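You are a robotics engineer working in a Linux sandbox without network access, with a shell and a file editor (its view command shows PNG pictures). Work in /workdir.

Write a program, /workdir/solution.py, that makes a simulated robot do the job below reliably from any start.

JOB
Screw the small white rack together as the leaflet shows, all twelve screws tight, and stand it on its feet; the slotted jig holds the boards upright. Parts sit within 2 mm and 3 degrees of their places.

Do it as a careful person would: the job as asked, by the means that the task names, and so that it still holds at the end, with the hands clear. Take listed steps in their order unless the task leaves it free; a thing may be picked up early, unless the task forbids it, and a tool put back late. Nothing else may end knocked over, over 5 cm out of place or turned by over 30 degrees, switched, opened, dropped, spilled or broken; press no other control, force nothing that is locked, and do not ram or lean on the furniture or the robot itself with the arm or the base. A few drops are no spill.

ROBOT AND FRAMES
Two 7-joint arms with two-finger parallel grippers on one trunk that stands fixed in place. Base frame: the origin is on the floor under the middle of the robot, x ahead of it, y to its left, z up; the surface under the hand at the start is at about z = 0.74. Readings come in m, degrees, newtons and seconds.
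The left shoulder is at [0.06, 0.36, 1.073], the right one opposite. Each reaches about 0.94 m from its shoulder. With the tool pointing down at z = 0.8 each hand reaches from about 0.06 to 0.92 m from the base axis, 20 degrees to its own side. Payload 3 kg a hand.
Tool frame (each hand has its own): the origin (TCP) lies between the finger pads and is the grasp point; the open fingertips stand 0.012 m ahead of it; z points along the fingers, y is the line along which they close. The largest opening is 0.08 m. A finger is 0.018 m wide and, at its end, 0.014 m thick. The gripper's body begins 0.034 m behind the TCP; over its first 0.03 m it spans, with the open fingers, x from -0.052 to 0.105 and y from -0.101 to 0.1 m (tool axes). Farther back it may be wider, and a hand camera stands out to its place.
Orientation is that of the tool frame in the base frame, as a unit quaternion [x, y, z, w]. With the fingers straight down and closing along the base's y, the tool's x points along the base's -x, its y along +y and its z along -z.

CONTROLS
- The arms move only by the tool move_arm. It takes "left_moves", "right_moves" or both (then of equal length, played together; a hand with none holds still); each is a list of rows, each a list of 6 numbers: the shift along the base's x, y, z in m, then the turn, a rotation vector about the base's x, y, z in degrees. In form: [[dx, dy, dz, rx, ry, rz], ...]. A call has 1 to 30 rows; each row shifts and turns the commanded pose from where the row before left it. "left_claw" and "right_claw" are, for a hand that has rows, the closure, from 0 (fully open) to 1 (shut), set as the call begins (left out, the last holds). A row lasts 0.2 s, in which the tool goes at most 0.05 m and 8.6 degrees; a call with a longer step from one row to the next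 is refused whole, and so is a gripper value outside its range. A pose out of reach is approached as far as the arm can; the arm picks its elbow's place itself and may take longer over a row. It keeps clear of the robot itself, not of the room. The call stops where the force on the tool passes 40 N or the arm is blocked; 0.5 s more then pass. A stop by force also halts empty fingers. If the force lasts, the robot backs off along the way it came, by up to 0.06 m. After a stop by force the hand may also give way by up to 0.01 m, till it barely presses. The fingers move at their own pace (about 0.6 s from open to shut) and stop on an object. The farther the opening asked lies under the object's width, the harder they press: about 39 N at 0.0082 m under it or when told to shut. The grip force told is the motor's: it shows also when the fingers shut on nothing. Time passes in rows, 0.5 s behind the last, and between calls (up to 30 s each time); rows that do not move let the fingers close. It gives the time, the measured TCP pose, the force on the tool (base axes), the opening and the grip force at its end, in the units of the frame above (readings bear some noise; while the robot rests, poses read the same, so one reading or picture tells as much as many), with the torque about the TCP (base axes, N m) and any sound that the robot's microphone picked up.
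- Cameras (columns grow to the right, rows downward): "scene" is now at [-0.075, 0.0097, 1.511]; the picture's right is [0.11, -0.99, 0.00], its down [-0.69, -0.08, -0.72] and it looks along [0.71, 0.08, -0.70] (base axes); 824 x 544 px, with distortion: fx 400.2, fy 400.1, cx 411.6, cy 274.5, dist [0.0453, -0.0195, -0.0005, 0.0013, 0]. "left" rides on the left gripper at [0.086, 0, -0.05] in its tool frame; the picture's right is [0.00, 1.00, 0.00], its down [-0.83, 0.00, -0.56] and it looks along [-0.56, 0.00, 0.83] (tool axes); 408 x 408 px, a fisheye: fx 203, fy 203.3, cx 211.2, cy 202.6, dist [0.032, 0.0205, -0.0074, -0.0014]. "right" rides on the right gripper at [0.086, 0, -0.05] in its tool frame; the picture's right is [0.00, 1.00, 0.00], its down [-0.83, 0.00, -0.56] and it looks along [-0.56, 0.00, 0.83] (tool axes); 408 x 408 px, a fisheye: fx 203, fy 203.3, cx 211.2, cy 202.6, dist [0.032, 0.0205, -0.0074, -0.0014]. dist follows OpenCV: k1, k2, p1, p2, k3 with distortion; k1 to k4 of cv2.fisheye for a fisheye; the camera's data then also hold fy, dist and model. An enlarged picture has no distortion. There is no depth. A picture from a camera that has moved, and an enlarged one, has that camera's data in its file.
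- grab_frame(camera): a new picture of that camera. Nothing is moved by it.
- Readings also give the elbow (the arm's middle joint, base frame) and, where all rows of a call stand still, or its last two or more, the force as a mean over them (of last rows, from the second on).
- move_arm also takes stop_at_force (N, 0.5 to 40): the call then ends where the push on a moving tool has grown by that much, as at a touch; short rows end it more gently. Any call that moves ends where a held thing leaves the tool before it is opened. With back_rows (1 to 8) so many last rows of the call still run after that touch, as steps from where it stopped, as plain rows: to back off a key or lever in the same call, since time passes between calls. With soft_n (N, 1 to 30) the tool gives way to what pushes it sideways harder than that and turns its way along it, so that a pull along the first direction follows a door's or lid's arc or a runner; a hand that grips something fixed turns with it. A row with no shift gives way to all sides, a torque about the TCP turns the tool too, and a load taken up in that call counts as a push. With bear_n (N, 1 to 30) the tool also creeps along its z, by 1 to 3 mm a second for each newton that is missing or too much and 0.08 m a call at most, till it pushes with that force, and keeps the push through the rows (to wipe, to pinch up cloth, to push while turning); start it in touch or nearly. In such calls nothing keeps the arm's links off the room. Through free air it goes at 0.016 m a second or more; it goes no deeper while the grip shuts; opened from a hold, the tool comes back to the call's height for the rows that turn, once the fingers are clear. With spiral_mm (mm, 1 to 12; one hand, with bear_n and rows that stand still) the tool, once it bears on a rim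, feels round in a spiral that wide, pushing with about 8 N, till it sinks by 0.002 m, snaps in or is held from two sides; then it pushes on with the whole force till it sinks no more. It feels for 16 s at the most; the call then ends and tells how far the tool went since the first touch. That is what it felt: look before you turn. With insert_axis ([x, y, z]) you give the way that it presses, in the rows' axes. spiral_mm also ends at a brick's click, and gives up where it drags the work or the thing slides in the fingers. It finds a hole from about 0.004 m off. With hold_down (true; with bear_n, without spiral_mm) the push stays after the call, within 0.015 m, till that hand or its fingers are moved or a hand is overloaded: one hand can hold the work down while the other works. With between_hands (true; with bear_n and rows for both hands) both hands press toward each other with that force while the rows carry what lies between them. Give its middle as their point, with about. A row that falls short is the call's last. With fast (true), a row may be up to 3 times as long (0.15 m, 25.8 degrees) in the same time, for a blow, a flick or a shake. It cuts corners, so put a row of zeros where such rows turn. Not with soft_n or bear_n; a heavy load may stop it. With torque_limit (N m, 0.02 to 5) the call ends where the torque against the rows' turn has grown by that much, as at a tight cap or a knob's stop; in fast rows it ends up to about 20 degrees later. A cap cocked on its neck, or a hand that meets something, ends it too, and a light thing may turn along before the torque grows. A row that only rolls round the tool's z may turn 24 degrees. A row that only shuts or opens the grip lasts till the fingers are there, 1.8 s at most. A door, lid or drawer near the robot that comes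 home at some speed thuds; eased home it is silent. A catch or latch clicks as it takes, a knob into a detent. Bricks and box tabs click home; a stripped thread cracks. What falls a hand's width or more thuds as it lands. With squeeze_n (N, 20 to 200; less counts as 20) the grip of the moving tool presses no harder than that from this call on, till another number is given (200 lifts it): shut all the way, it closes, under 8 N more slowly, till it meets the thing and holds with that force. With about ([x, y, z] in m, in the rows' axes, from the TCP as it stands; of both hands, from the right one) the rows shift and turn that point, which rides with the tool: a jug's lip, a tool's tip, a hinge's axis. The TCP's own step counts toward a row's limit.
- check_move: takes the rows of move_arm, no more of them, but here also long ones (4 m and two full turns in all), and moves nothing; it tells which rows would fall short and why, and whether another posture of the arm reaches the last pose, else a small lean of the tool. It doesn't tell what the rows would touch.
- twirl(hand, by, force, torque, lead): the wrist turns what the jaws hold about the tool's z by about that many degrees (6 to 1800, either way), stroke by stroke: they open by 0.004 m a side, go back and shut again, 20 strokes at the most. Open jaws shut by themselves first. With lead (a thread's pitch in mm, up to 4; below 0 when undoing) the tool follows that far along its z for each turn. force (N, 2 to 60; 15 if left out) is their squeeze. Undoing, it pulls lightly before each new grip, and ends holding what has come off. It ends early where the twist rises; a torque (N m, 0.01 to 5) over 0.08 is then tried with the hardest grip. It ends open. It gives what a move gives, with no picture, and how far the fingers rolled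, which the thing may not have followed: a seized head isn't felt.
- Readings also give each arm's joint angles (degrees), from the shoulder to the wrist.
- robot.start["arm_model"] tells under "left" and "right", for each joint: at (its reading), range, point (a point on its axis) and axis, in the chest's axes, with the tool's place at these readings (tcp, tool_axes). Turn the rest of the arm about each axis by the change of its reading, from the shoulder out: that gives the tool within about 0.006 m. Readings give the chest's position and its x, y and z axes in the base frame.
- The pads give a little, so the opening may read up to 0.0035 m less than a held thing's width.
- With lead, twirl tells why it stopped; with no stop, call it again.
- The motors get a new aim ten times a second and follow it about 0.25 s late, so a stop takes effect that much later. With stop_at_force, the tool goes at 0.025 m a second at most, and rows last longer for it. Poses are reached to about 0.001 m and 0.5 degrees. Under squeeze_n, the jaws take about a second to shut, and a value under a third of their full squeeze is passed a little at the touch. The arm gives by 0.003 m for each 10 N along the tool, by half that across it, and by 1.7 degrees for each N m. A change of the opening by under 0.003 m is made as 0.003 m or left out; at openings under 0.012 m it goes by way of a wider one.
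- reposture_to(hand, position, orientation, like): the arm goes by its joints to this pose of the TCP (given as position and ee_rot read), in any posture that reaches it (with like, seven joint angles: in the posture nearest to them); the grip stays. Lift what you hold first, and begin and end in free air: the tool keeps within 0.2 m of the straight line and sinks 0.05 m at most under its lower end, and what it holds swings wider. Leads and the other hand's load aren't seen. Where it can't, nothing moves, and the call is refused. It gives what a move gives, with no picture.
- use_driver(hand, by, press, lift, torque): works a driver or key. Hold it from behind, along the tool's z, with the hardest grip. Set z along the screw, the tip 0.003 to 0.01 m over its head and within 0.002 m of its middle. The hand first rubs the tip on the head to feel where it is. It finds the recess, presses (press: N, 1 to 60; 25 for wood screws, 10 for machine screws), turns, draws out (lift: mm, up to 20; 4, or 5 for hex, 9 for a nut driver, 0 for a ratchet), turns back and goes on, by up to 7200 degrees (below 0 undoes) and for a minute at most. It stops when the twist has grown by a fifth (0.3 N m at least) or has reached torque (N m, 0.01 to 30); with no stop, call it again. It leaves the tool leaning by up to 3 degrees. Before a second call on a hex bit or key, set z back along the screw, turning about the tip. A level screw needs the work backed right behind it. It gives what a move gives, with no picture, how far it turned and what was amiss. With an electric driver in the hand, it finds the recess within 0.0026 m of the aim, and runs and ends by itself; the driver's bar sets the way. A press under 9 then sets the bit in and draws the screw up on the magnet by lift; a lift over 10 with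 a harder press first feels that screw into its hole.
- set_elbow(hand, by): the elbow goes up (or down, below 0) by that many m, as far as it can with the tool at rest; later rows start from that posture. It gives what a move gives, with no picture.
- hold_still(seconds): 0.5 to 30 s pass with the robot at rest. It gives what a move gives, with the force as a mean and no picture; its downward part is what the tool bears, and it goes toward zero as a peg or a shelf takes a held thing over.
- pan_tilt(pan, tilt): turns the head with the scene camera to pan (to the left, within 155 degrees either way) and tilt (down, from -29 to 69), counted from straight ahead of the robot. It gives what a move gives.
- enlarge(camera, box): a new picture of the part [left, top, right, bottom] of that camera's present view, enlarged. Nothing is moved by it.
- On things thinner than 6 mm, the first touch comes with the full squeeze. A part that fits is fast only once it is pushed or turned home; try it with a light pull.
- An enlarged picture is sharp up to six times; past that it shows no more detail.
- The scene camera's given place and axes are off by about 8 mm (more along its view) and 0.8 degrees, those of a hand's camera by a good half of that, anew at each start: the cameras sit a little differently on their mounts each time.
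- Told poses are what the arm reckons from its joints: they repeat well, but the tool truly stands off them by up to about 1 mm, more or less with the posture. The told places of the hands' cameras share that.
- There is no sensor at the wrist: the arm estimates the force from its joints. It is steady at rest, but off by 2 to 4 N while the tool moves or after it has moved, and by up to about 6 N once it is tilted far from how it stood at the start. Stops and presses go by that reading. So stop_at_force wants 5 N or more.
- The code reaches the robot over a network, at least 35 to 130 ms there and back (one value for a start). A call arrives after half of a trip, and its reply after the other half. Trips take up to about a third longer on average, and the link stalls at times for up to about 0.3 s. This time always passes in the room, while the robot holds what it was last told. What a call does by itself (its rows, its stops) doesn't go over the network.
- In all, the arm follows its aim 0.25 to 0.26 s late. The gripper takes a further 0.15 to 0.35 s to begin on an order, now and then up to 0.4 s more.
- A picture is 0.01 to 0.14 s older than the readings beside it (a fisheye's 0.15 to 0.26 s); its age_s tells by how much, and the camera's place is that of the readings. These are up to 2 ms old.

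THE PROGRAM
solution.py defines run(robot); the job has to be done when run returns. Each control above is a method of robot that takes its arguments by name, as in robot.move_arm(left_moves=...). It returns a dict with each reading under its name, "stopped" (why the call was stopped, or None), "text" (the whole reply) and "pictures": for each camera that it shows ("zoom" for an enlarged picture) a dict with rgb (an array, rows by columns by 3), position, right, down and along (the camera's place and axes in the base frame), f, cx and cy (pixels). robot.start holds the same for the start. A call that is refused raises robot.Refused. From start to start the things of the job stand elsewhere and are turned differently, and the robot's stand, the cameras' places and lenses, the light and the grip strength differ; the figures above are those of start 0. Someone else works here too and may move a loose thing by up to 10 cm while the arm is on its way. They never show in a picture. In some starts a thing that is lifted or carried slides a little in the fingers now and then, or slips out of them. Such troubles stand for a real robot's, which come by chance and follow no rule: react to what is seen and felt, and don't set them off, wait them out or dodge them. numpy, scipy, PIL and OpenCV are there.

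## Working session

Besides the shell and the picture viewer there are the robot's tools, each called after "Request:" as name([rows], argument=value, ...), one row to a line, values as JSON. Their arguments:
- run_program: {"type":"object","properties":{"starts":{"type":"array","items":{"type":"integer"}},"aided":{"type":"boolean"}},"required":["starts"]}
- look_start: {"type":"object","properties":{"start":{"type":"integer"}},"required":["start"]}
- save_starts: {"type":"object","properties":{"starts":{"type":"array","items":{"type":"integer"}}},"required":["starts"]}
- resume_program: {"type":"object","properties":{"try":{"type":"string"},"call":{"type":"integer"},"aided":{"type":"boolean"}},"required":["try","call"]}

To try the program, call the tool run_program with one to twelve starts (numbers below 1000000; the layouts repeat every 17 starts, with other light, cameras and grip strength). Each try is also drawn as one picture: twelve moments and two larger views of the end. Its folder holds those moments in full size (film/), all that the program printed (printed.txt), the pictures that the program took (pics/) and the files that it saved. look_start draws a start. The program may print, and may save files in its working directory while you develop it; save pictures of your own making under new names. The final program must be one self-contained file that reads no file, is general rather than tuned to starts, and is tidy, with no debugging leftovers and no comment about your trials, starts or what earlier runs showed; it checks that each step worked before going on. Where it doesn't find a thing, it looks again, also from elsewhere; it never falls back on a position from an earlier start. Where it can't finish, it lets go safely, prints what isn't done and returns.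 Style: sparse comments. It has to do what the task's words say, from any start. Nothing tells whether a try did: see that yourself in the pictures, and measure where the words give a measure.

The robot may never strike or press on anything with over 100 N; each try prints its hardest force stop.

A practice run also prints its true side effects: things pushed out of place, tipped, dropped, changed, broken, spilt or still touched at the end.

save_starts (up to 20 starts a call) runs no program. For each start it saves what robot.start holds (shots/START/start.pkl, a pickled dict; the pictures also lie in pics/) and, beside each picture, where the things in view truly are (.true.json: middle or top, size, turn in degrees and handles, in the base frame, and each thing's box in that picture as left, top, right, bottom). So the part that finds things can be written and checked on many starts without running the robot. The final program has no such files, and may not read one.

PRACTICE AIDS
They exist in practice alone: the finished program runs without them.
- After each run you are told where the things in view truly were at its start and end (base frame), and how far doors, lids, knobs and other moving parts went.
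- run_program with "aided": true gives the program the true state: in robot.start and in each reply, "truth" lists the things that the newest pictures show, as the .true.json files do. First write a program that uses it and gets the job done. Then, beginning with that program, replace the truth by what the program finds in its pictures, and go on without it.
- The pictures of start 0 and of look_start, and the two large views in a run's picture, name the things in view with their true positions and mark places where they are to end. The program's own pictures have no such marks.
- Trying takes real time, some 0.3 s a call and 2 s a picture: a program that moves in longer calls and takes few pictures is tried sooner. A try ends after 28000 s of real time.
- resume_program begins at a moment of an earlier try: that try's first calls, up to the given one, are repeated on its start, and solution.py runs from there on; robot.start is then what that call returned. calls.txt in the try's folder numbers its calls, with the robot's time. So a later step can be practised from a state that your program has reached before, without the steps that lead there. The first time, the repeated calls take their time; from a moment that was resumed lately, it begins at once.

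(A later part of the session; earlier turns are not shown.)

```bash
cd /workdir; cat src/i_screws.py
```

```text
# ---------------------------------------------------------------- handling screws

HEAD = np.array([0, 0, -0.0006])
PROUD = SCREW_LENGTH - THICK
CARRY_TILT, HOVER, APEX, FAIR = 25, 0.03, 0.053, 8
LANES = [(x, y, BLOCK) for ys in ((0.012, -0.05), (-0.019, -0.078)) for x in (-0.079, -0.122, -0.036) for y in ys]
LANDINGS = [(0, 0.008, 0.008), (1, 0.021, 0.008), (3, 0.006, 0.006), (3, 0.024, 0.006)]
STUD = Boxes([(-0.005, 0.005), (-0.005, 0.005), (0, PROUD)])
RACK_SPACE = Boxes([(-0.075, 0.07), (-0.16, 0.19), (-JIG_HEIGHT, 0.16)])


def tiles(arm, pose, half, size=0.19):
    """Close pictures that cover a rectangle."""
    xs, ys = (np.linspace(-h, h, 1 + int(np.ceil(2 * h / size))) for h in half)
    return [arm.look(pose(rectangle(x, y)[:, 0]), 6) for x in zip(xs, xs[1:]) for y in zip(ys, ys[1:])]


def stands(screw):
    return screw.R[2, 2] > 0.9


def lying(head, yaw):
    return Pose(head, spin(Z * yaw) @ spin(-Y * 90))


def rolled(screw, degrees):
    """A lying screw rolls like a cone, round a point beyond its tip."""
    return screw.turned(spin(Z * degrees), screw(-Z * APEX))


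def pinches(screw, holder, direct, boxes, limit):
    """Tool poses that take a screw, as (cost, pose, opening), the best first.

    The fingertips stand on a floor, and the pads swing a lying screw into line as they shut.
    A direct pinch is one by the head, with the tip pointing away from the camera."""
    way = heading(-screw.R[:, 2])
    if stands(screw):
        return [(abs(yaw) / 90, Pose.holding(Z * 0.005, screw(HEAD), attitude(yaw, tilt)), 0.015)
                for yaw in sorted(range(-90, 91, 15), key=abs) for tilt in (20, 15)]
    spine = screw(np.linspace(HEAD, TIP, 31))
    radii = np.interp(np.arange(31), [0, 3], [HEAD_RADIUS, SHANK_RADIUS])
    found = []
    for yaw, tilt in itertools.product(way + np.arange(-12, 13, 6) if direct else holder.yaw + np.arange(0, 360, 7.5),
                                       (0, 5, -6, 8, 12, -12, 15, 25, -35, -45)):
        R, slope, skew = attitude(yaw, tilt), np.sin(np.radians(tilt)), abs(wrap(yaw - way, 180))
        slant = min(skew / (12 if direct else 35), 1.8) ** 2 + (tilt / 14) ** 2
        if slant > limit or HAND.at(Pose.holding(Z * 0.008, spine[12], R)).gap(boxes) < -0.016:
            continue
        along, y, _ = (spine @ attitude(yaw)).T
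        for k, offset in itertools.product([0] if direct else [0, 10, 17, 23], (0, -0.003, 0.003, -0.0055, 0.0055, -0.0075, 0.0075)):
            x = along - along[k] + offset
            between = np.nonzero(abs(x) < 0.0105 + radii)[0]
            for floor in holder.p[2] + np.array([0, PLATE, BLOCK]):
                bites = spine[:, 2] - floor - 0.009 * abs(slope) + np.clip(x, -0.009, 0.009) * slope
                if not (0.002 if direct else 0.0005) < bites[k] < 0.012:
                    continue
                low, high = (y - radii)[between].min(), (y + radii)[between].max()
                cost = (slant + (offset / 0.004) ** 2 + 2.5 * (k > 0)
                        + 3 * (abs(x[[0, -1]]).max() < 0.012) + max(0, 2 - bites[k] / 0.001)
                        + skew / 45 * np.clip(1 - bites[between[[0, -1]]].min() / 0.0007, 0, 3))
                pad = np.array([offset, y[k] - (low + high) / 2, FINGERTIP - bites[k]])
                found.append((cost, Pose.holding(pad, spine[k], R), max(high - low + 0.005, 0.013)))
    return sorted(found, key=lambda pinch: pinch[0])


class Picker(Toolkeeper):
    """Finds the screws and picks them up."""

    def __init__(self, robot):
        super().__init__(robot)
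        self.used, self.scans, self.counted = 0, 0, False
        self.failures, self.mirages, self.raked = [], [], []

    @property
    def screws(self):
        return [thing for thing in self.things if thing.shape is SCREW]

    def obstacles(self, without=()):
        return sum((STUD.at(self.frame.pose @ Pose(HOLES[k])) for k in self.loose), super().obstacles(without))

    def floor_at(self, point):
        floor = self.table
        for thing in (self.holder, self.jig):
            boxes = thing.shape.solid
            under = (abs(thing.pose.local(point) - boxes.c) < boxes.h)[:, :2].all(1)
            floor = np.max(thing.pose.p[2] + (boxes.c + boxes.h)[under, 2], initial=floor)
        return floor

    def rest(self, pose, within=0.003):
        """A lying screw's pose with its ends put on the floor under them, where they nearly are."""
        ends = [end + Z * (gap if abs(gap := self.floor_at(end) + height - end[2]) < within else 0)
                for end, height in ((pose.p, HEAD_RADIUS), (pose(TIP), SHANK_RADIUS))]
        return screw_at(*ends)

    def failed_at(self, pose):
        return sum(np.linalg.norm(tool(Z * FINGERTIP) - pose(TIP / 3)) < 0.018 for tool in self.failures)

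    def judge(self, views, guess, cover):
        """The pose of a screw that may lie near the guess, and how likely it is one; a real one rests on something."""
        flat, best = self.rest(guess), (guess, 0)
        for start, free, less in ((flat, freedom(flat, (X, Y), [Z]), 0), (guess, FREE[:5], 0.035)):
            if best[1] < 0.93:
                pose, score = fit_screw(views, start, cover, free, crown=4)
                lift = min(end[2] - radius - self.floor_at(end) for end, radius in ((pose.p, HEAD_RADIUS), (pose(TIP), SHANK_RADIUS)))
                amiss = max(0, lift - 0.002, -0.003 - lift) + max(0, -0.0015 - SCREW.solid.at(pose).gap(self.holder.solid))
                best = max(best, (pose, score - less - 45 * amiss), key=lambda fit: fit[1])
        x, y, z = self.jig.pose.local(best[0](TIP / 2))
        in_slot = max(abs(x) / 0.055, abs(y) / 0.12, abs(wrap(y, PITCH)) / 0.011, abs(z) / 0.01) < 1
        return best[0], best[1] - in_slot - 0.1 * sum(overlap(best[0], mirage) > 0.3 for mirage in self.mirages)

    def count_screws(self, views, areas):
        """The screws that the views show, as (pose, how likely), no more than are left."""
        holder, cover = self.holder.pose, self.others(*self.screws).grown([0.0012, 0.0012, -0.001])
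        found = [(Pose(head), 1) for head in holder(HOLDER.holes) + Z * (PLATE + SCREW_LENGTH - BLOCK)
                 if head_shows(views, head, cover) > 0.75]
        guesses = [screw.pose for screw in self.screws if not stands(screw.pose)]
        guesses += [pose for area in areas for pose, _ in lying_screws(views, *area, cover)]
        fits = [self.judge(views, guess, cover) for guess in guesses if likeness(views, guess, cover) > 0.3]
        for pose, score in sorted(fits, key=lambda fit: 0.03 * self.failed_at(fit[0]) - fit[1]):
            if score > 0.72 and all(overlap(pose, other) < 0.5 for other, _ in found):
                found.append((self.rest(pose), score))
        return found[:2 * len(HOLES) - self.used]

    def scan_holder(self):
        """Find the holder and the screws that are not in the rack yet, each time from somewhat other places."""
        arm, holder, views = self.right, self.holder, []
        shift, self.scans = (0, 0.03, -0.03)[self.scans % 3], self.scans + 1
        self.park(self.left)
        for ahead, sideways in ((-0.14, 0.13), (0.03, 0.16), (0.04, 0.03), (0.01, -0.15), (-0.14, -0.13)):
            if self.take_stance(arm, holder.pose([ahead + shift, sideways - shift, 0]), (0, 15, -1, 0.31, 0)):
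                views += tiles(arm, holder.pose @ Pose(-X * 0.025), (0.19, 0.18))
        if not self.fit(holder, views, reach=0.008):
            self.sight(arm, holder, FROM_ABOVE)
            raise Trouble('the screw holder is not where it was')
        self.hand_driver.pose, self.driver.pose = holder.pose, holder.pose @ Pose(DRIVER_HOLE)
        areas = [(holder.pose([-0.04, 0, 0]), (0.2, 0.24)), *((holder.pose(Z * height), (0.15, 0.1)) for height in (PLATE, BLOCK))]
        found = self.count_screws(views, areas)
        if sum(score > 0.78 for _, score in found) < 2 * len(HOLES) - self.used:
            middle = self.work_place.at_height(self.table) + X * 0.05
            for ahead, sideways in itertools.product((-0.1, 0.12), (-0.15, 0.12)):
                if self.take_stance(arm, middle([ahead, sideways + shift, 0]), (0, 15, -1, 0.42, 0)):
                    views += tiles(arm, middle + [ahead + 0.05, sideways, 0], (0.15, 0.18))
            found = self.count_screws(views, areas + [(middle.p, (0.17, 0.3)), (self.jig.pose.p, (0.07, 0.14))])
        self.things = [thing for thing in self.things if thing.shape is not SCREW] + [Thing(SCREW, pose) for pose, _ in found]
        self.note('screws', len(found), [(*holder.pose.local(p.p).round(3), round(heading(-p.R[:, 2])), round(s, 2)) for p, s in found])
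        self.counted, self.mirages = True, self.mirages if found else []

    def update_screws(self):
        """After a mishap, put down what the fingers still hold and count the screws anew."""
        arm = self.right
        if arm.held is self.driver:
            self.return_driver()
        if not self.counted:
            arm.held = None
            if arm.aim.p[2] < self.table + 0.06:
                arm.back_off(Z * 0.03, step=0.012)
            self.empty_fingers()
        if not self.counted or not self.screws:
            self.scan_holder()

    def plan_pinch(self, screw, direct, more=Boxes(), limit=40):
        """The cheapest pinch, where a tight place and each like pinch that has failed add to the cost; or None."""
        arm, walls = self.right, self.others(*self.screws) + more
        close = walls.near(screw.pose.p, 0.2)
        neighbours = sum((thing.solid for thing in self.screws if thing is not screw), Boxes())
        best, limit = None, min(limit, 3.5) if direct else limit
        for cost, pose, opening in pinches(screw.pose, self.holder.pose, direct, close, limit):
            if cost >= limit:
                break
            gap = fingers(opening).at(pose + Z * 0.003).gap(close)
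            if gap < 0.0003 or (gap := min(gap, HAND.at(pose).gap(close) - 0.0015)) < 0.0003:
                continue
            jaws = Boxes([(-0.009, 0.009), (-opening / 2 - 0.015, opening / 2 + 0.015), (0, FINGERTIP)]).at(pose)
            cost += max(0, 0.002 - gap) / 0.0007 + 4 * np.clip(1 - jaws.gap(neighbours) / 0.0015, 0, 2)
            cost += sum(1 + 5 * (distance < 0.004 and angle < 10) for distance, angle in map(pose.apart, self.failures)
                        if distance < 0.03)
            column = [pose.back(HOVER) + Z * z for z in np.arange(0, 0.2, 0.015)]
            if (cost < limit and sum((arm.hand(above, opening, False) for above in column), Boxes()).gap(walls) > 0.003
                    and self.room(arm, [pose + Z * 0.003, *column[::5]], walls, opening) > 0):
                best, limit = (cost, pose, opening), cost
        return best

    def spot(self, screw, half):
        """Measure a screw from where the hand is, searching so far around."""
        arm, pose, upright = self.right, screw.pose, stands(screw.pose)
        view = arm.look(screw.corners(half * np.array([1, 1, 0.7])))
        cover = self.others(screw).grown([0.001, 0.001, -0.0005]) + arm.hand(view.tool)
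        floor = np.r_[pose.p[:2], self.floor_at(pose(TIP / 3))]
        guesses = [(pose, 0.7)] + [(self.rest(other), 0) for other, _ in lying_screws([view], floor, half, cover) if not upright]
        fits = [fit_screw([view], guess, cover, freedom(guess, (X, Y), [] if upright else [Z]), unseen=unseen)
                for guess, unseen in guesses]
        fits = [fit for fit in fits if all(overlap(fit[0], other.pose) < 0.5 for other in self.screws if other is not screw)]
        found, score = max(fits, key=lambda fit: fit[1] - 5 * fit[0].apart(pose)[0], default=(pose, 0))
        self.note('spot', round(score, 2), (found.p - pose.p) * 1e3, round(heading(-found.R[:, 2]) - heading(-pose.R[:, 2])))
        if score < 0.5:
            self.mirages.append(pose)
            raise Trouble('the screw is not where it was')
        screw.pose = found

    def reach(self, goal, width=None, rest=0):
        """Travel with the right hand. The arm drifts in posture on its way, so it goes to a tight place by its joints."""
        arm = self.right
        joints = arm.links.easy(goal)
        if joints is not None and arm.links.boxes(joints).gap(self.obstacles()) < 0.04:
            with contextlib.suppress(Barred):
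                self.swing(arm, goal)
                arm.move(width=width)
                self.note('swung', arm.joints, joints)
        self.travel(arm, goal, width, 0.003, rest=rest)

    def pinch(self, screw, pose, opening):
        """Take the screw and lift it."""
        arm, before, upright = self.right, screw.pose, stands(screw.pose)
        self.counted = False
        self.failures.append(pose)
        self.note('pinch', (pose.local(before([[0, 0, 0], TIP])) * 1e3).round().tolist(), round(heading(-pose.R[:, 0])))
        up = Z if upright else -pose.R[:, 2]
        self.reach(pose + up * HOVER, opening, 2)
        self.spot(screw, 0.012)
        fitted = screw.pose
        if max(np.linalg.norm(fitted(end) - before(end)) for end in (HEAD, TIP / 2)) > 0.004:
            self.settled()
            raise Trouble('the screw has rolled')
        pose = pose + (fitted.p - before.p) * [1, 1, 0]
        arm.move(pose + up * 0.006, step=0.005, rest=2, stop_at_force=12)
        arm.settle(pose + up * 0.006, Z * FINGERTIP, 1)
        arm.move(arm.aim - up * (0.006 if upright else 0.011), step=0.003, feel=True, stop_at_force=6)
        self.note('down', (arm.told.p - pose.p) * 1e3)
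        self.pinching()
        tool = arm.told
        arm.back_off(up * (HOVER + 0.012 * upright), step=0.012)
        self.note('width', arm.width)
        if arm.width < SHUT:
            # The very tips may hold it all the same.
            arm.move(tool + up * 0.009, step=0.012, feel=True, stop_at_force=8)
            self.let_go_of_screw(opening)
            raise Trouble('the fingers missed the screw')
        depths = np.linspace(0, SCREW_LENGTH, 31)
        spine = tool.local(fitted(-Z * depths[:, None]))
        if arm.width > 0.012:
            k, way = 15, heading(-fitted.R[:, 2])
        else:
            k = 0 if arm.width > 0.0045 else abs(spine[:, 0]).argmin()
            way = heading(tool.R[:, 0] * np.sign(spine[-1, 0] - spine[0, 0]))
        held = tool(spine[k] * [1, 0, 1])
        screw.pose = Pose.flat(*held, heading(-tool.R[:, 0])) if upright else lying(held - level(way) * depths[k], way)
        arm.hold(screw, tool)

    def settled(self):
        """The last pinch has done no harm, and all screws are accounted for."""
        self.failures.pop()
        self.counted = True

    def pinching(self):
        """Shut the fingers, and tell whether something is between them."""
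        self.right.move(width=0, squeeze_n=20, feel=True)
        return self.right.width > SHUT

    def let_go_of_screw(self, width):
        self.right.release(width)
        self.right.back_off(Z * 0.03, step=0.012)
        if self.pinching():
            raise Trouble('the screw clings to a finger')
< truncated lines 266-284 >
...est in ((-25, 0.016), (-30, -0.004), (25, -0.004)):
            if not self.pinching():
                return
            pose = self.free_lane(attitude(0, tilt))[1]
            self.reach(pose + Z * 0.04)
            arm.move(pose + Z * 0.016, step=0.012)
            arm.release(min(arm.width + 0.009, OPEN))
            arm.move(pose + Z * lowest, step=0.003, feel=True, stop_at_force=10)
            arm.back_off(Z * 0.03, step=0.012)

    def put_aside(self, screw):
        """Lay the pinched screw where it can be pinched directly."""
        arm = self.right
        place, pose = self.free_lane(lying(0 * X, 0).R @ arm.grip.R.T)
        self.reach(pose + Z * 0.025)
        arm.move(pose + Z * 0.005, step=0.012)
        arm.move(pose - Z * 0.004, step=0.003, feel=True, stop_at_force=6)
        self.let_go_of_screw(arm.width + 0.009)
        screw.pose = place
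        self.spot(screw, 0.03)
        self.note('laid')
        self.settled()

    def strokes(self, screw):
        """Ways to roll a screw or shove its head with the driver's bit, as (cost, the driver's path, the screw's pose then)."""
        walls, start = self.others(self.driver, *self.screws), screw.pose
        neighbours = sum((thing.solid for thing in self.screws if thing is not screw), Boxes())
        gear = DRIVER.solid + self.right.hand(DRIVER_GRIP, 0.042, load=False)
        leeway = min(0.003, SCREW.solid.at(start + Z * 0.005).gap(walls) - 1e-4)
        outward = level(heading(start.p - self.right.links.shoulder))
        leans = [spin(np.cross(outward, Z) * lean) @ spin(Z * self.holder.pose.yaw) for lean in (0, 6, 12, 18)]
        R = next((R for R in leans if self.right.links.easy(Pose(start.p + outward * 0.025 + Z * 0.1, R) @ DRIVER_GRIP)
                  is not None), leans[-1])
        for sign, (cost, depth, landing) in itertools.product((1, -1), LANDINGS):
            path, height = [], start(-Z * depth)[2] - 0.0022
            for angle, behind in [(0, landing)] + [(angle, 0.0046) for angle in range(6, 80, 6)]:
                end = rolled(start, sign * angle)
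                bit = rolled(end, -sign * np.degrees(behind / (APEX - depth)))(-Z * depth)
                height = height if angle else max(height, self.floor_at(bit) + 0.0008)
                path.append(Pose(bit, R).at_height(height))
                if (gear.at(path[-1] + Z * 0.003).gap(walls) < 0 or SCREW.solid.at(end + Z * 0.005).gap(walls) < leeway
                        or self.right.links.easy(path[-1] @ DRIVER_GRIP) is None
                        or not angle and (DRIVER.solid.at(path[0]).gap(neighbours) < -0.001 or height > bit[2])):
                    break
                cost += 0.05 + 1.5 * (angle > 0 and SCREW.solid.at(end).gap(neighbours) < 0.001)
                if angle and angle % 12 == 0:
                    yield cost, list(path), self.rest(end, 0.1)
        for turn, aside in itertools.product((-15, 15), (0, 0.001)):
            way = level(heading(-start.R[:, 2]) + turn)
            first = start.p + start.R[:, 2] * 0.007 + np.cross(Z, way) * aside * np.sign(turn) - Z * 0.0025
            path = [Pose(first + way * far, R) for far in np.arange(0, 0.045, 0.004)]
            if all(gear.at(pose + Z * 0.003).gap(walls) > -0.0005 for pose in path):
                yield 14 + 500 * aside, path, self.rest(start + way * 0.025, 0.1)

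    def plan_stroke(self, screw):
        """The stroke after which a screw is easiest to pinch, if that beats pinching it now."""
        plan = self.plan_pinch(screw, False)
        start, best, limit = screw.pose, None, plan[0] - 1 if plan else 60
        for cost, path, end in sorted(self.strokes(screw), key=lambda stroke: stroke[0]):
            screw.pose = end
            cost += 4 * sum(path[0].apart(done)[0] < 0.004 for done in self.raked)
            plan = self.plan_pinch(screw, False, limit=min(limit - cost, 20))
            nearer = np.subtract(*(np.linalg.norm(pose.p - self.right.links.shoulder) for pose in (start, end)))
            cost += plan[0] if plan else 35 - nearer / 0.004
            if cost < limit:
                best, limit = (cost, path, end), cost
        screw.pose = start
        return best

    def rake(self, screws):
        """Roll screws out of corners with the driver's bit; tells whether any could be."""
        arm, paths = self.right, []
        for screw in screws:
            if not stands(screw.pose) and (stroke := self.plan_stroke(screw)):
                self.note('stroke', round(stroke[0], 1), len(stroke[1]), self.holder.pose.local(screw.pose.p).round(3))
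                paths.append(stroke[1])
                screw.pose, self.counted = stroke[2], False
        if not paths:
            return False
        self.raked += [path[0] for path in paths]
        self.persist(self.take_driver)
        try:
            for path in paths:
                path = [arm.carrying(pose) for pose in path]
                self.reach(path[0] + Z * 0.03)
                arm.move(path[0] + Z * 0.008, step=0.012, rest=2)
                arm.settle(path[0] + Z * 0.008, arm.grip.p, 1)
                slip = arm.aim.p - path[0].p - Z * 0.008
                if not arm.move(arm.aim - Z * 0.008, step=0.003, feel=True, stop_at_force=6):
                    self.note('raked', arm.move(*(Pose(pose.p + slip, arm.aim.R) for pose in path[1:]), step=0.002, feel=True, stop_at_force=8))
                arm.back_off(Z * 0.03, step=0.012)
        finally:
            self.persist(self.return_driver)
        return True

    def cheapest(self, screws, direct, limit):
        """The screw that is easiest to pinch, with the tool's pose and the opening; or None."""
        best = None
        for screw in sorted(screws, key=lambda screw: -screw.pose.p[2]):
            if limit > 0.5 and (plan := self.plan_pinch(screw, direct, limit=limit)):
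                best, limit = (screw, *plan[1:]), plan[0]
        if best:
            self.note('cost', direct, round(limit, 1), self.holder.pose.local(best[0].pose.p).round(3))
        return best

    def free_up(self, screws, insist=True):
        """Move one of the screws, or one in their way, to a lane, or else roll them; tells whether anything was done."""
        near = [other for other in self.screws if other in screws or other.pose.p[2] < self.table + BLOCK
                and any(other.solid.gap(screw.solid) < 0.02 for screw in screws)]
        plan = self.cheapest(screws, False, FAIR / 2) or self.cheapest(near, False, FAIR)
        if insist and not plan:
            if len(self.raked) < 24 and self.rake(screws):
                return True
            plan = self.cheapest(screws, False, 25)
        if plan:
            self.pinch(*plan)
            self.put_aside(plan[0])
        return bool(plan)

    def gather_screws(self):
        """Take away the screws that the rack would keep the hand from."""
        rack = RACK_SPACE.at(self.work_place) + JIG.solid.at(self.jig_home or self.jig.pose)
        for _ in range(16):
            self.update_screws()
            awkward = [screw for screw in self.screws if self.holder.pose.local(screw.pose(TIP / 2))[1] > -0.02
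                       and self.failed_at(screw.pose) < 5 and not self.plan_pinch(screw, True, rack)]
            if not self.free_up(awkward, self.jig_home is not None):
                break
        self.park(self.right)

    def pivot(self):
        """Swing the pinched screw upright by drawing it over an edge of the holder's block."""
        arm, holder, head, boxes = self.right, self.holder.pose, self.right.grip.p, self.obstacles()
        for x, y, turn in ((-0.1375, -0.045, 0), (-0.1375, 0, 0), (-0.0925, -0.09, 90), (-0.1375, 0.045, 0)):
            edge, yaw = holder([x, y, BLOCK]), holder.yaw + turn
            path = [Pose.holding(head, edge - level(yaw) * back + Z * up, attitude(yaw, tilt)) for back, up, tilt in (
                (0.032, 0.008, -33), (0.022, 0.01, -33), (0.014, 0.017, -33), (0.002, 0.021, -33), (0.002, 0.021, CARRY_TILT))]
            if all(arm.hand(pose, load=False).gap(boxes) > 0.002 and (joints := arm.links.easy(pose)) is not None
                   and arm.links.boxes(joints).gap(boxes) > 0.002 for pose in path):
                break
        else:
            raise Trouble('no edge of the holder is free')
        self.reach(path[0] + Z * 0.025)
        arm.raise_elbow()
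        arm.move(path[0], step=0.012)
        arm.move(*path[1:], step=0.004, turn=6, about=head)
        arm.move(arm.aim + Z * 0.025 - level(yaw) * 0.004, step=0.012)
        arm.grip = Pose(head, attitude(0, CARRY_TILT).T)
        self.note('pivoted', arm.joints)

    def take_screw(self):
        """Bring a screw upright into the right hand."""
        for _ in range(8):
            self.update_screws()
            if plan := self.cheapest(self.screws, True, 3.5):
                screw, upright = plan[0], stands(plan[0].pose)
                laid_out = screw.pose.p[2] > self.table + BLOCK
                self.pinch(*plan)
                if (0.005 if laid_out else 0.0063) < self.right.width < 0.0085:
                    if not upright:
                        self.pivot()
                    return screw
                if upright:
                    raise Trouble('the screw is not held by its head')
                self.put_aside(screw)
            elif not self.free_up(self.screws):
                self.counted = False
                break
        raise Trouble('no screw is within reach')


# ---------------------------------------------------------------- setting screws

class Fitter(Picker):
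    """Stands the screws in their holes."""

    def __init__(self, robot):
        super().__init__(robot)
        self.frame_moved, self.offered = False, False

    def watch(self, point):
        """Put the left camera where it sees the point from the side."""
        arm = self.left
        for yaw, tilt, distance in itertools.product((-80, -65), (35, 25, 45), (0.34, 0.42)):
            pose = viewpoint(point, yaw, tilt, 70 - tilt, distance)
            if self.room(arm, [pose], self.obstacles() + self.right.body(), OPEN) > 0.02:
                if arm.aim.apart(pose)[0] > 0.005:
                    self.travel(arm, pose, OPEN, 0.015, rest=2)
                return
        raise Trouble('the left camera cannot get a side view')

    def sight_hole(self, hole, points):
        """Pictures from both hands and the hole's place in them; the left one is shifted to agree with the right one."""
        views = [arm.look(points) for arm in (self.right, self.left)]
        pixels = [find_hole(view, Pose(hole), COUNTERSINK, 0.008) for view in views]
        if all(pixel is not None for pixel in pixels):
            rays, apart = [view.rays(pixel) for view, pixel in zip(views, pixels)], views[1].pose.p - views[0].pose.p
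            near, far = np.linalg.lstsq(np.c_[rays[0], -rays[1]], apart, rcond=None)[0]
            seen, miss = views[0].pose.p + rays[0] * near, rays[0] * near - rays[1] * far - apart
            self.note('hole', (seen - hole) * 1e3, miss * 1e3)
            views[1].pose += miss
            self.frame_moved |= np.linalg.norm(seen - hole) > 0.003
            if np.linalg.norm(miss) < 0.003:
                return views, seen
        self.frame_moved = True
        raise Trouble('the hole is not where it was')

    def check_screw(self, views):
        """Measure how the screw hangs in the fingers."""
        arm, tool, best = self.right, views[0].tool, (None, 0)
        for lean, yaw in [(0, 0), *itertools.product((16, 32), range(0, 360, 45))]:
            if best[1] < 0.9:
                fit = fit_screw(views, (tool @ arm.grip).turned(spin(level(yaw) * lean)), arm.hand(tool, load=False),
                                reaches=(0.005, 0.0025, 0.0012, 0.0008), unseen=0.7, rim=0, crown=0)
                best = max(best, fit, key=lambda fit: fit[1])
        if best[1] < 0.7:
            raise Trouble('the screw is not in the fingers')
        self.note('in hand', round(best[1], 2), (best[0].p - (tool @ arm.grip).p) * 1e3, spin_of(best[0].R @ (tool @ arm.grip).R.T))
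        arm.grip = tool.inverse() @ best[0]

    def occupied(self, hole):
        """Whether the left camera sees a screw standing in the hole."""
        view, pose = self.left.look(hole + STUD.grown(0.015).corners()), Pose(hole + Z * (PROUD - 0.002))
        return fit_screw([view], pose, self.frame.solid, freedom(pose, (X, Z), [Y]))[1] > 0.32

    def straighten(self, R, hole):
        """The attitude that holds the screw as upright as there is room for, and how deep it can then go."""
        arm, boxes = self.right, self.obstacles()
        lean = spin_of(spin_between(R @ arm.grip.R[:, 2], Z))
        for left, depth in ((0, 0.013), (0, 0.01), (4, 0.009), (8, 0.008)):
            turned = spin(lean * max(0, 1 - left / (np.linalg.norm(lean) + 1e-9))) @ R
            pose = Pose.holding(arm.grip(TIP), hole - Z * depth, turned)
            if arm.hand(pose, 0.016, False).gap(boxes) > 0.001 and arm.links.easy(pose, 1) is not None:
                return turned, depth
        raise Trouble('the screw does not hang upright')

    def lower_screw(self, screw, hole):
        """Stand the held screw in the hole and let go of it."""
        arm = self.right
        self.travel(arm, self.upright_over(hole, SCREW_LENGTH + 0.02, 0.033), margin=0.005)
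        arm.move(arm.aim - Z * 0.012, step=0.008, rest=2)
        for _ in range(3):
            views, hole = self.sight_hole(hole, np.vstack([screw.corners(0.005), hole - Z * 0.008]))
            self.check_screw(views)
            tip = arm.grip(TIP)
            R, deepest = self.straighten(views[0].tool.R, hole)
            arm.settle(Pose.holding(tip, hole + Z * 0.003, R), tip)
            self.offered = True
            arm.move(arm.aim - Z * (0.003 + deepest), step=0.003, feel=True, stop_at_force=7)
            depth = hole[2] - arm.told(tip)[2]
            self.note('in', depth * 1e3, deepest)
            if depth > 0.65 * deepest:
                return self.let_go_of_screw(0.016)
            arm.back_off(Z * (depth + 0.008), step=0.005, rest=2)
        raise Trouble('the screw does not go into its hole')

    def set_screw(self, index):
        """See to it that a screw stands in a hole of the frame."""
        self.update_screws()
        if self.frame_moved:
            self.park(self.right)
            self.sight(self.left, self.frame, FROM_ABOVE, FLAT)
            self.frame_moved = False
        hole, rung = self.frame.pose([HOLES[index], HOLES[index] * X])
        self.watch(rung)
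        if self.offered and self.occupied(hole):
            self.counted = False
        else:
            self.offered, screw = False, self.take_screw()
            self.watch(rung)
            self.lower_screw(screw, hole)
            self.things.remove(screw)
            self.settled()
        self.loose.append(index)
        self.used, self.offered = self.used + 1, False
```

```bash
cd /workdir; sed -n 262,288p src/i_screws.py; cat src/h_parts.py
```

```text
        self.right.release(width)
        self.right.back_off(Z * 0.03, step=0.012)
        if self.pinching():
            raise Trouble('the screw clings to a finger')

    def free_lane(self, R):
        """A place on the block for the pinched screw and the tool's pose; R is the attitude that points it ahead."""
        arm, holder, boxes = self.right, self.holder.pose, self.obstacles()
        head, width = arm.grip.p if arm.held else Z * FINGERTIP, arm.width + 0.009
        others = sum((screw.solid for screw in self.screws if screw is not arm.held), Boxes())
        for turn, sway, lane in itertools.product((0, 180), (0.03, 0), LANES):
            place = lying(holder(lane) + Z * HEAD_RADIUS, holder.yaw + turn)
            turned = spin(Z * (holder.yaw + turn)) @ R
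            pose = Pose.holding(head, place.p, turned).at_height(self.table + BLOCK + reach_down(turned))
            if (SCREW.solid.at(place).gap(others) > 0.008 and fingers(width).at(pose).gap(others) > 0.001
                    and self.room(arm, [pose + Z * z for z in (0.01, 0.03)], boxes, width, sway=sway) > 0.002):
                return self.rest(place), pose
        raise Trouble('there is no room for the screw on the holder')

    def empty_fingers(self):
        """Drop what the fingers hold on the block; a screw that clings to a pad is wiped off on it."""
        arm = self.right
        for tilt, lowest in ((-25, 0.016), (-30, -0.004), (25, -0.004)):
            if not self.pinching():
                return
            pose = self.free_lane(attitude(0, tilt))[1]
            self.reach(pose + Z * 0.04)


# ---------------------------------------------------------------- frames, jig and boards

def frame_grips():
    """Tool poses on a lying frame with the width they meet, the best first."""
    places = [(0, 0, 90, 0.016), (0.04, 0.0555, 0, THICK), (0.04, -0.0555, 0, THICK)]
    for (u, v, yaw, width), tilt, side, roll in itertools.product(places, (10, 25, 35), (0, 180), (0, 180)):
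        R = attitude(yaw + side, tilt, roll)
        yield Pose((u, v, reach_down(R) - 0.0105), R), width


BOARD_GRIP = Pose((-0.01, 0, BOARD_WIDTH / 2 - 0.013), attitude(0, 10))
UPRIGHT = spin(Y * 90) @ spin(X * 180)
CORNER = np.array([BOARD_LENGTH / 2, 0, BOARD_WIDTH / 2])
BOARD_SIDES = Shape('board', BOARD.solid, edges=BOARD.edges[BOARD.edges[:, :2, 0].max(1) > 0])
DOWN = dict(insert_axis=[0, 0, -1], feel=True)


def slot_offset(view, rim, pitch=0.0001):
    """How far to the side of its expected place on the rim a slot shows."""
    tones = view.plan(grid(rim, (0.0025, 0.015), pitch)).mean(axis=(1, 2))
    steps = np.gradient(cv2.GaussianBlur(tones[None], (0, 0), 2.5)[0])
    width = round(SLOT_RIM / pitch)
    match = np.sqrt(np.maximum(-steps[:-width], 0) * np.maximum(steps[width:], 0))
    return (match.argmax() - (len(match) - 1) / 2) * pitch if match.max() > 0.015 else 0.0


def board_slide(view, board, pitch=0.0002):
    """How far along a held board its bare upper end shows from its expected place; 0 where that is unclear."""
    tones = view.plan(grid(board @ Pose(CORNER * [-1, 0, 1] + X * 0.015), (0.035, 0.004), pitch)).mean(0)
    steps = np.convolve(tones[:, 0] - tones[:, 2], np.repeat([-0.1, 0.1], 10), 'valid')[:-55]
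    steps *= [np.ptp(tones[k + 15:k + 75].mean(1)) < 0.25 for k in range(len(steps))]
    return (steps.argmax() + 9.5) * pitch - 0.02 if steps.max() > 0.12 else 0.0


class Joiner(Workshop):
    """Handles the frames, the jig and the boards."""

    def choose(self, arm, thing, grips, goals):
        """A grip that serves both where the thing is and at one of the goals."""
        boxes = self.others(thing)
        for sway, (grip, width), goal in itertools.product((0.035, 0.015, 0), grips, goals):
            if all(self.room(arm, [pose @ grip + Z * 0.04, pose @ grip], boxes, width + 0.014, sway=sway) > 0.001
                   for pose in (thing.pose, goal)):
                return grip, width, goal
        raise Trouble(f'no grip on the {thing.shape.name} is within reach')

    def grasp(self, arm, thing, grip, width, hover=0.04, free=LEVEL):
        """Hover over the grip, look once more, go down and shut the fingers."""
        self.travel(arm, thing.pose @ grip + Z * hover, width=width + 0.014, rest=2)
        before = thing.pose
        if not self.fit(thing, self.glance(arm, thing), free) or before.apart(thing.pose)[0] > 0.01:
            raise Trouble(f'the {thing.shape.name} is not where it was')
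        goal = thing.pose @ grip
        arm.move(goal + Z * 0.014, step=0.02)
        arm.move(goal, step=0.005, stop_at_force=12)
        arm.take(thing, width)

    def set_down(self, arm, goal, width, hover=0.03):
        tool = arm.carrying(goal)
        self.travel(arm, tool + Z * hover)
        arm.move(tool + Z * 0.008, step=0.015)
        arm.move(tool - Z * 0.002, step=0.003, feel=True, stop_at_force=8)
        arm.release(width)
        arm.back_off(Z * 0.04)

    def inspect_frame(self, frame):
        """Measure a frame and see which way its round corner lies."""
        self.sight(self.left, frame, FROM_ABOVE, FREE)
        self.take_stance(self.left, frame.pose.p - X * 0.12 * abs(frame.pose.R[0, 0]), FROM_ABOVE)
        ends = [self.left.look(frame.pose(rectangle((u - 0.05, u + 0.05), (-0.08, 0.08))[:, 0])) for u in (-0.145, 0.145)]
        frame.shape, frame.pose = identify_frame(ends, frame.pose)

    def clear_work_place(self):
        """Lay the first frame on the second."""
        arm, (first, second) = self.left, self.frames
        if not arm.held:
            for frame in (second, first):
                self.inspect_frame(frame)
            if first.shape is second.shape:
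                raise Trouble('the frames do not look like a pair')
            goals = [second.pose @ Pose((0.02, 0, THICK), spin(Z * turn)) @ Pose(-X * 0.02) for turn in (0, 180)]
            grip, width, self.pile = self.choose(arm, first, frame_grips(), goals)
            self.grasp(arm, first, grip, width)
        arm.move(arm.aim + Z * 0.03, step=0.015)
        self.set_down(arm, self.pile, arm.width + 0.014)
        self.park(arm)

    def drag_jig(self, goal):
        """Drag the jig with the open fingertips on its top."""
        arm, jig = self.left, self.jig
        for tilt, back, yaw in ((15, 0.01, 0), (22, 0.01, 0), (30, 0.01, 0), (30, 0.025, -15), (38, 0.035, -20)):
            R = attitude(yaw, tilt)
            grip = Pose((-back, 0, reach_down(R)), R)
            poses = [jig.pose @ grip + Z * 0.025, jig.pose @ grip, *(jig.pose @ grip).toward(goal @ grip, 0.03, 5)]
            if self.room(arm, poses, self.others(jig), OPEN) > 0.002:
                break
        else:
            raise Trouble('the jig is out of reach')
        self.travel(arm, poses[0])
        arm.raise_elbow()
        arm.move(poses[1], step=0.008)
        arm.move(rest=4, bear_n=27, **DOWN)
        arm.move(poses[-1], step=0.008, turn=1.5, bear_n=27, **DOWN)
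        arm.back_off(Z * 0.04)

    def fetch_jig(self):
        jig, goal = self.jig, self.work_place
        for attempt in range(7):
            self.sight(self.left, jig, FROM_ABOVE, FLAT, OPEN, moved=self.jig_home is not None)
            self.jig_home = self.jig_home or jig.pose
            distance, angle = jig.pose.apart(goal)
            if distance < 0.01 + 0.002 * attempt and angle < 4 + attempt:
                return self.park(self.left)
            # The arm gives and the fingers slip, so the hand goes a little farther than the jig is to.
            beyond = -np.sign(jig.pose.yaw) * min(abs(jig.pose.yaw), 2 + attempt)
            self.drag_jig(goal.turned(spin(Z * beyond)) + unit(goal.p - jig.pose.p) * 0.006)
            jig.pose = goal
        raise Trouble('the jig does not slide')

    def in_slot(self, slot):
        return self.jig.pose @ Pose((0, slot * PITCH, BOARD_LENGTH / 2 - SLOT_DEPTH), UPRIGHT)

    def entering(self, slot, ahead, depth, lean=0):
        """The tool pose with the held board's near corner so far from its place in the slot's mouth."""
        seat, axes = self.in_slot(slot), self.jig.pose.R
        return self.left.carrying(Pose.holding(CORNER, seat(CORNER) + axes @ [ahead, 0, SLOT_DEPTH - depth],
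                                               spin(-axes[:, 1] * lean) @ seat.R))

    def check_board(self, turns):
        """Measure how the board sits in the fingers, in which it may have turned; gives the view of its lower end."""
        arm, board = self.left, self.left.held
        views = [arm.look(board.pose(Boxes([span, (-0.012, 0.012), (0.04, 0.055)]).corners()))
                 for span in ((-0.09, -0.03), (0.03, 0.09))]
        tool = views[0].tool
        cover = self.others(board) + arm.hand(tool, load=False)
        free = np.vstack([FREE[[1, 2, 5]], np.r_[np.cross(arm.grip.inverse().p, Y) * np.radians(0.5), Y * 0.5]])
        pose, *_ = max((refine(BOARD_SIDES, views, tool @ Pose(R=spin(Y * turn)) @ arm.grip, free, cover=cover)
                        for turn in turns), key=lambda fit: fit[2])
        pose, share, _ = refine(BOARD_SIDES, views, pose @ Pose(X * board_slide(views[0], pose)), free, cover=cover)
        self.note('board in hand', round(share, 2), (tool @ arm.grip).local(pose.p) * 1e3, spin_of((tool @ arm.grip).R.T @ pose.R))
        if share > 0.4:
            board.pose, arm.grip = pose, tool.inverse() @ pose
        return views[1]

    def lead_in(self, slot, aside):
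        """Put the board's near corner in, swing the board upright along the slot's end and push; tells whether it is in."""
        arm, jig = self.left, self.jig
        view = self.check_board((0, 7, -7))
        window = jig.pose.local(view.hit(view.project(arm.held.pose(CORNER)), jig.pose.p))[0] - 0.0035
        offset = slot_offset(view, jig.pose @ Pose((window, slot * PITCH, 0)))
        self.note('slot', offset * 1e3, window)
        jig.pose += jig.pose.R[:, 1] * offset
        corner, before, start = arm.grip(CORNER), arm.grip, self.entering(slot, 0.006, -0.005, 8)
        arm.settle(start + jig.pose.R[:, 1] * aside, corner, 3)
        trim = start.inverse() @ arm.aim
        for path, step, force in (([(0.006, 0.007, 8)], 0.002, 8), ([(-0.001, 0.007, 8), (-0.002, 0.007, 0)], 0.002, 10),
                                  ([(-0.001, 0.015, 0), (0, SLOT_DEPTH + 0.006, 0)], 0.003, 10)):
            if arm.move(*(self.entering(slot, *place) @ trim for place in path), step=step, turn=1.2, about=corner,
                        feel=True, stop_at_force=force):
                break
        short = arm.told.p[2] - self.entering(slot, 0, SLOT_DEPTH).p[2]
        self.note('short', short * 1e3, path, arm.force, arm.reading('wrist_torque'))
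        if SLOT_DEPTH / 2 > short > 0.004:
            arm.move(rest=5, bear_n=18, **DOWN)
            short = arm.told.p[2] - self.entering(slot, 0, SLOT_DEPTH).p[2]
        if short < 0.007:
            self.check_board((0, 7, -7, 15, -15))
            self.note('turned', before.apart(arm.grip))
            if before.apart(arm.grip)[1] < 4:
                return True
        arm.back_off(Z * max(SLOT_DEPTH + 0.01 - short, 0.01), step=0.005)
        return False

    def insert_board(self, board, slot):
        arm = self.left
        if arm.held:
            self.travel(arm, arm.aim + [-0.05, 0.15, 0.15])
            self.sight(self.right, self.jig, FROM_ABOVE, FLAT)
            self.park(self.right)
        else:
            self.sight(arm, self.jig, FROM_ABOVE, FLAT, OPEN)
            self.sight(arm, board, FROM_ABOVE, FLAT)
            self.grasp(arm, board, BOARD_GRIP, THICK, free=FLAT)
            arm.move(arm.aim + Z * 0.045, step=0.015)
        for aside in (0, 0, -0.0012, 0.0012):
            self.travel(arm, self.entering(slot, 0.006, -0.02, 8), margin=0.004)
            arm.move(self.entering(slot, 0.006, -0.01, 8), step=0.004, rest=2, stop_at_force=10)
            if self.lead_in(slot, aside):
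                break
        else:
            raise Trouble('the board does not go into its slot')
        arm.release(0.034)
        arm.back_off(self.jig.pose.R @ [-0.05, 0, 0.01], step=0.02)
        board.pose = self.in_slot(slot)

    def stand_boards(self):
        for board, slot in zip(self.boards, (-1, 0, 1)):
            self.persist(self.insert_board, board, slot)
        self.shelves = Thing(SHELVES, self.jig.pose @ Pose.flat(0, 0, BOARD_LENGTH - SLOT_DEPTH, 90))
        self.things = [thing for thing in self.things if thing not in self.boards] + [self.shelves]

    def find_holes(self, thing):
        """Where the six holes of the standing boards or of a frame on them are, seen from close above."""
        views = self.sight(self.left, thing, FROM_CLOSE, FLAT, OPEN)
        places = thing.pose(HOLES)
        for k, place in enumerate(places):
            pixel = find_hole(views[k // 2], Pose(place), thing.shape.radius, 0.002)
            if pixel is not None:
                places[k] = views[k // 2].hit(pixel, place)
        self.note('holes at', (thing.pose.local(places) - HOLES)[:, :2].ravel() * 1e3)
        return places

    def lay_frame(self, frame):
        """Lay the frame on the boards with its holes over their pilot holes."""
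        arm, shelves = self.left, self.shelves
        if arm.held:
            self.set_down(arm, self.pile, arm.width + 0.014)
        if frame.pose.p[2] < shelves.pose.p[2]:
            self.pilots, self.pile = self.find_holes(shelves), None
        aim = goal = shelves.pose + Z * THICK
        grip, width, _ = self.choose(arm, frame, frame_grips(), [goal])
        self.sight(arm, frame, FROM_ABOVE, FREE)
        self.pile, errors = self.pile or frame.pose, []
        for allowed in (0.0011, 0.0011, 0.0013, 0.0016, 0.002):
            self.grasp(arm, frame, grip, width, free=FREE)
            if frame.pose.p[2] > shelves.pose.p[2]:
                arm.move(arm.aim + Z * 0.004, step=0.004, rest=2)
            else:
                arm.move(arm.aim + Z * 0.03, step=0.015)
                self.travel(arm, arm.carrying(aim) + Z * 0.02, rest=2)
            self.check_grip(arm)
            arm.move(arm.carrying(aim) + Z * 0.003, step=0.008, rest=2)
            arm.settle(arm.carrying(aim) + Z * 0.003, arm.grip.p, 3)
            arm.move(arm.aim - Z * 0.003, step=0.002, rest=1)
            arm.release(width + 0.012)
            arm.back_off(Z * 0.03, step=0.01)
            frame.pose = goal
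            self.misses = (self.pilots - self.find_holes(frame)) * [1, 1, 0]
            miss = np.linalg.norm((goal(HOLES) - frame.pose(HOLES))[:, :2], axis=1).max()
            self.note('misses', round(miss * 1e3, 1), self.misses[:, :2].ravel() * 1e3)
            if miss < allowed:
                self.frame, self.loose, self.tight = frame, [], []
                return
            # The arm's small errors depend on its posture and come again, so the next aim makes up for them.
            errors.append([*(frame.pose.p - aim.p)[:2], wrap(frame.pose.yaw - aim.yaw)])
            x, y, turn = np.median(errors, 0)
            aim = goal.turned(spin(-Z * turn)) - np.array([x, y, 0])
        raise Trouble('the frame does not come to lie over the pilot holes')
```

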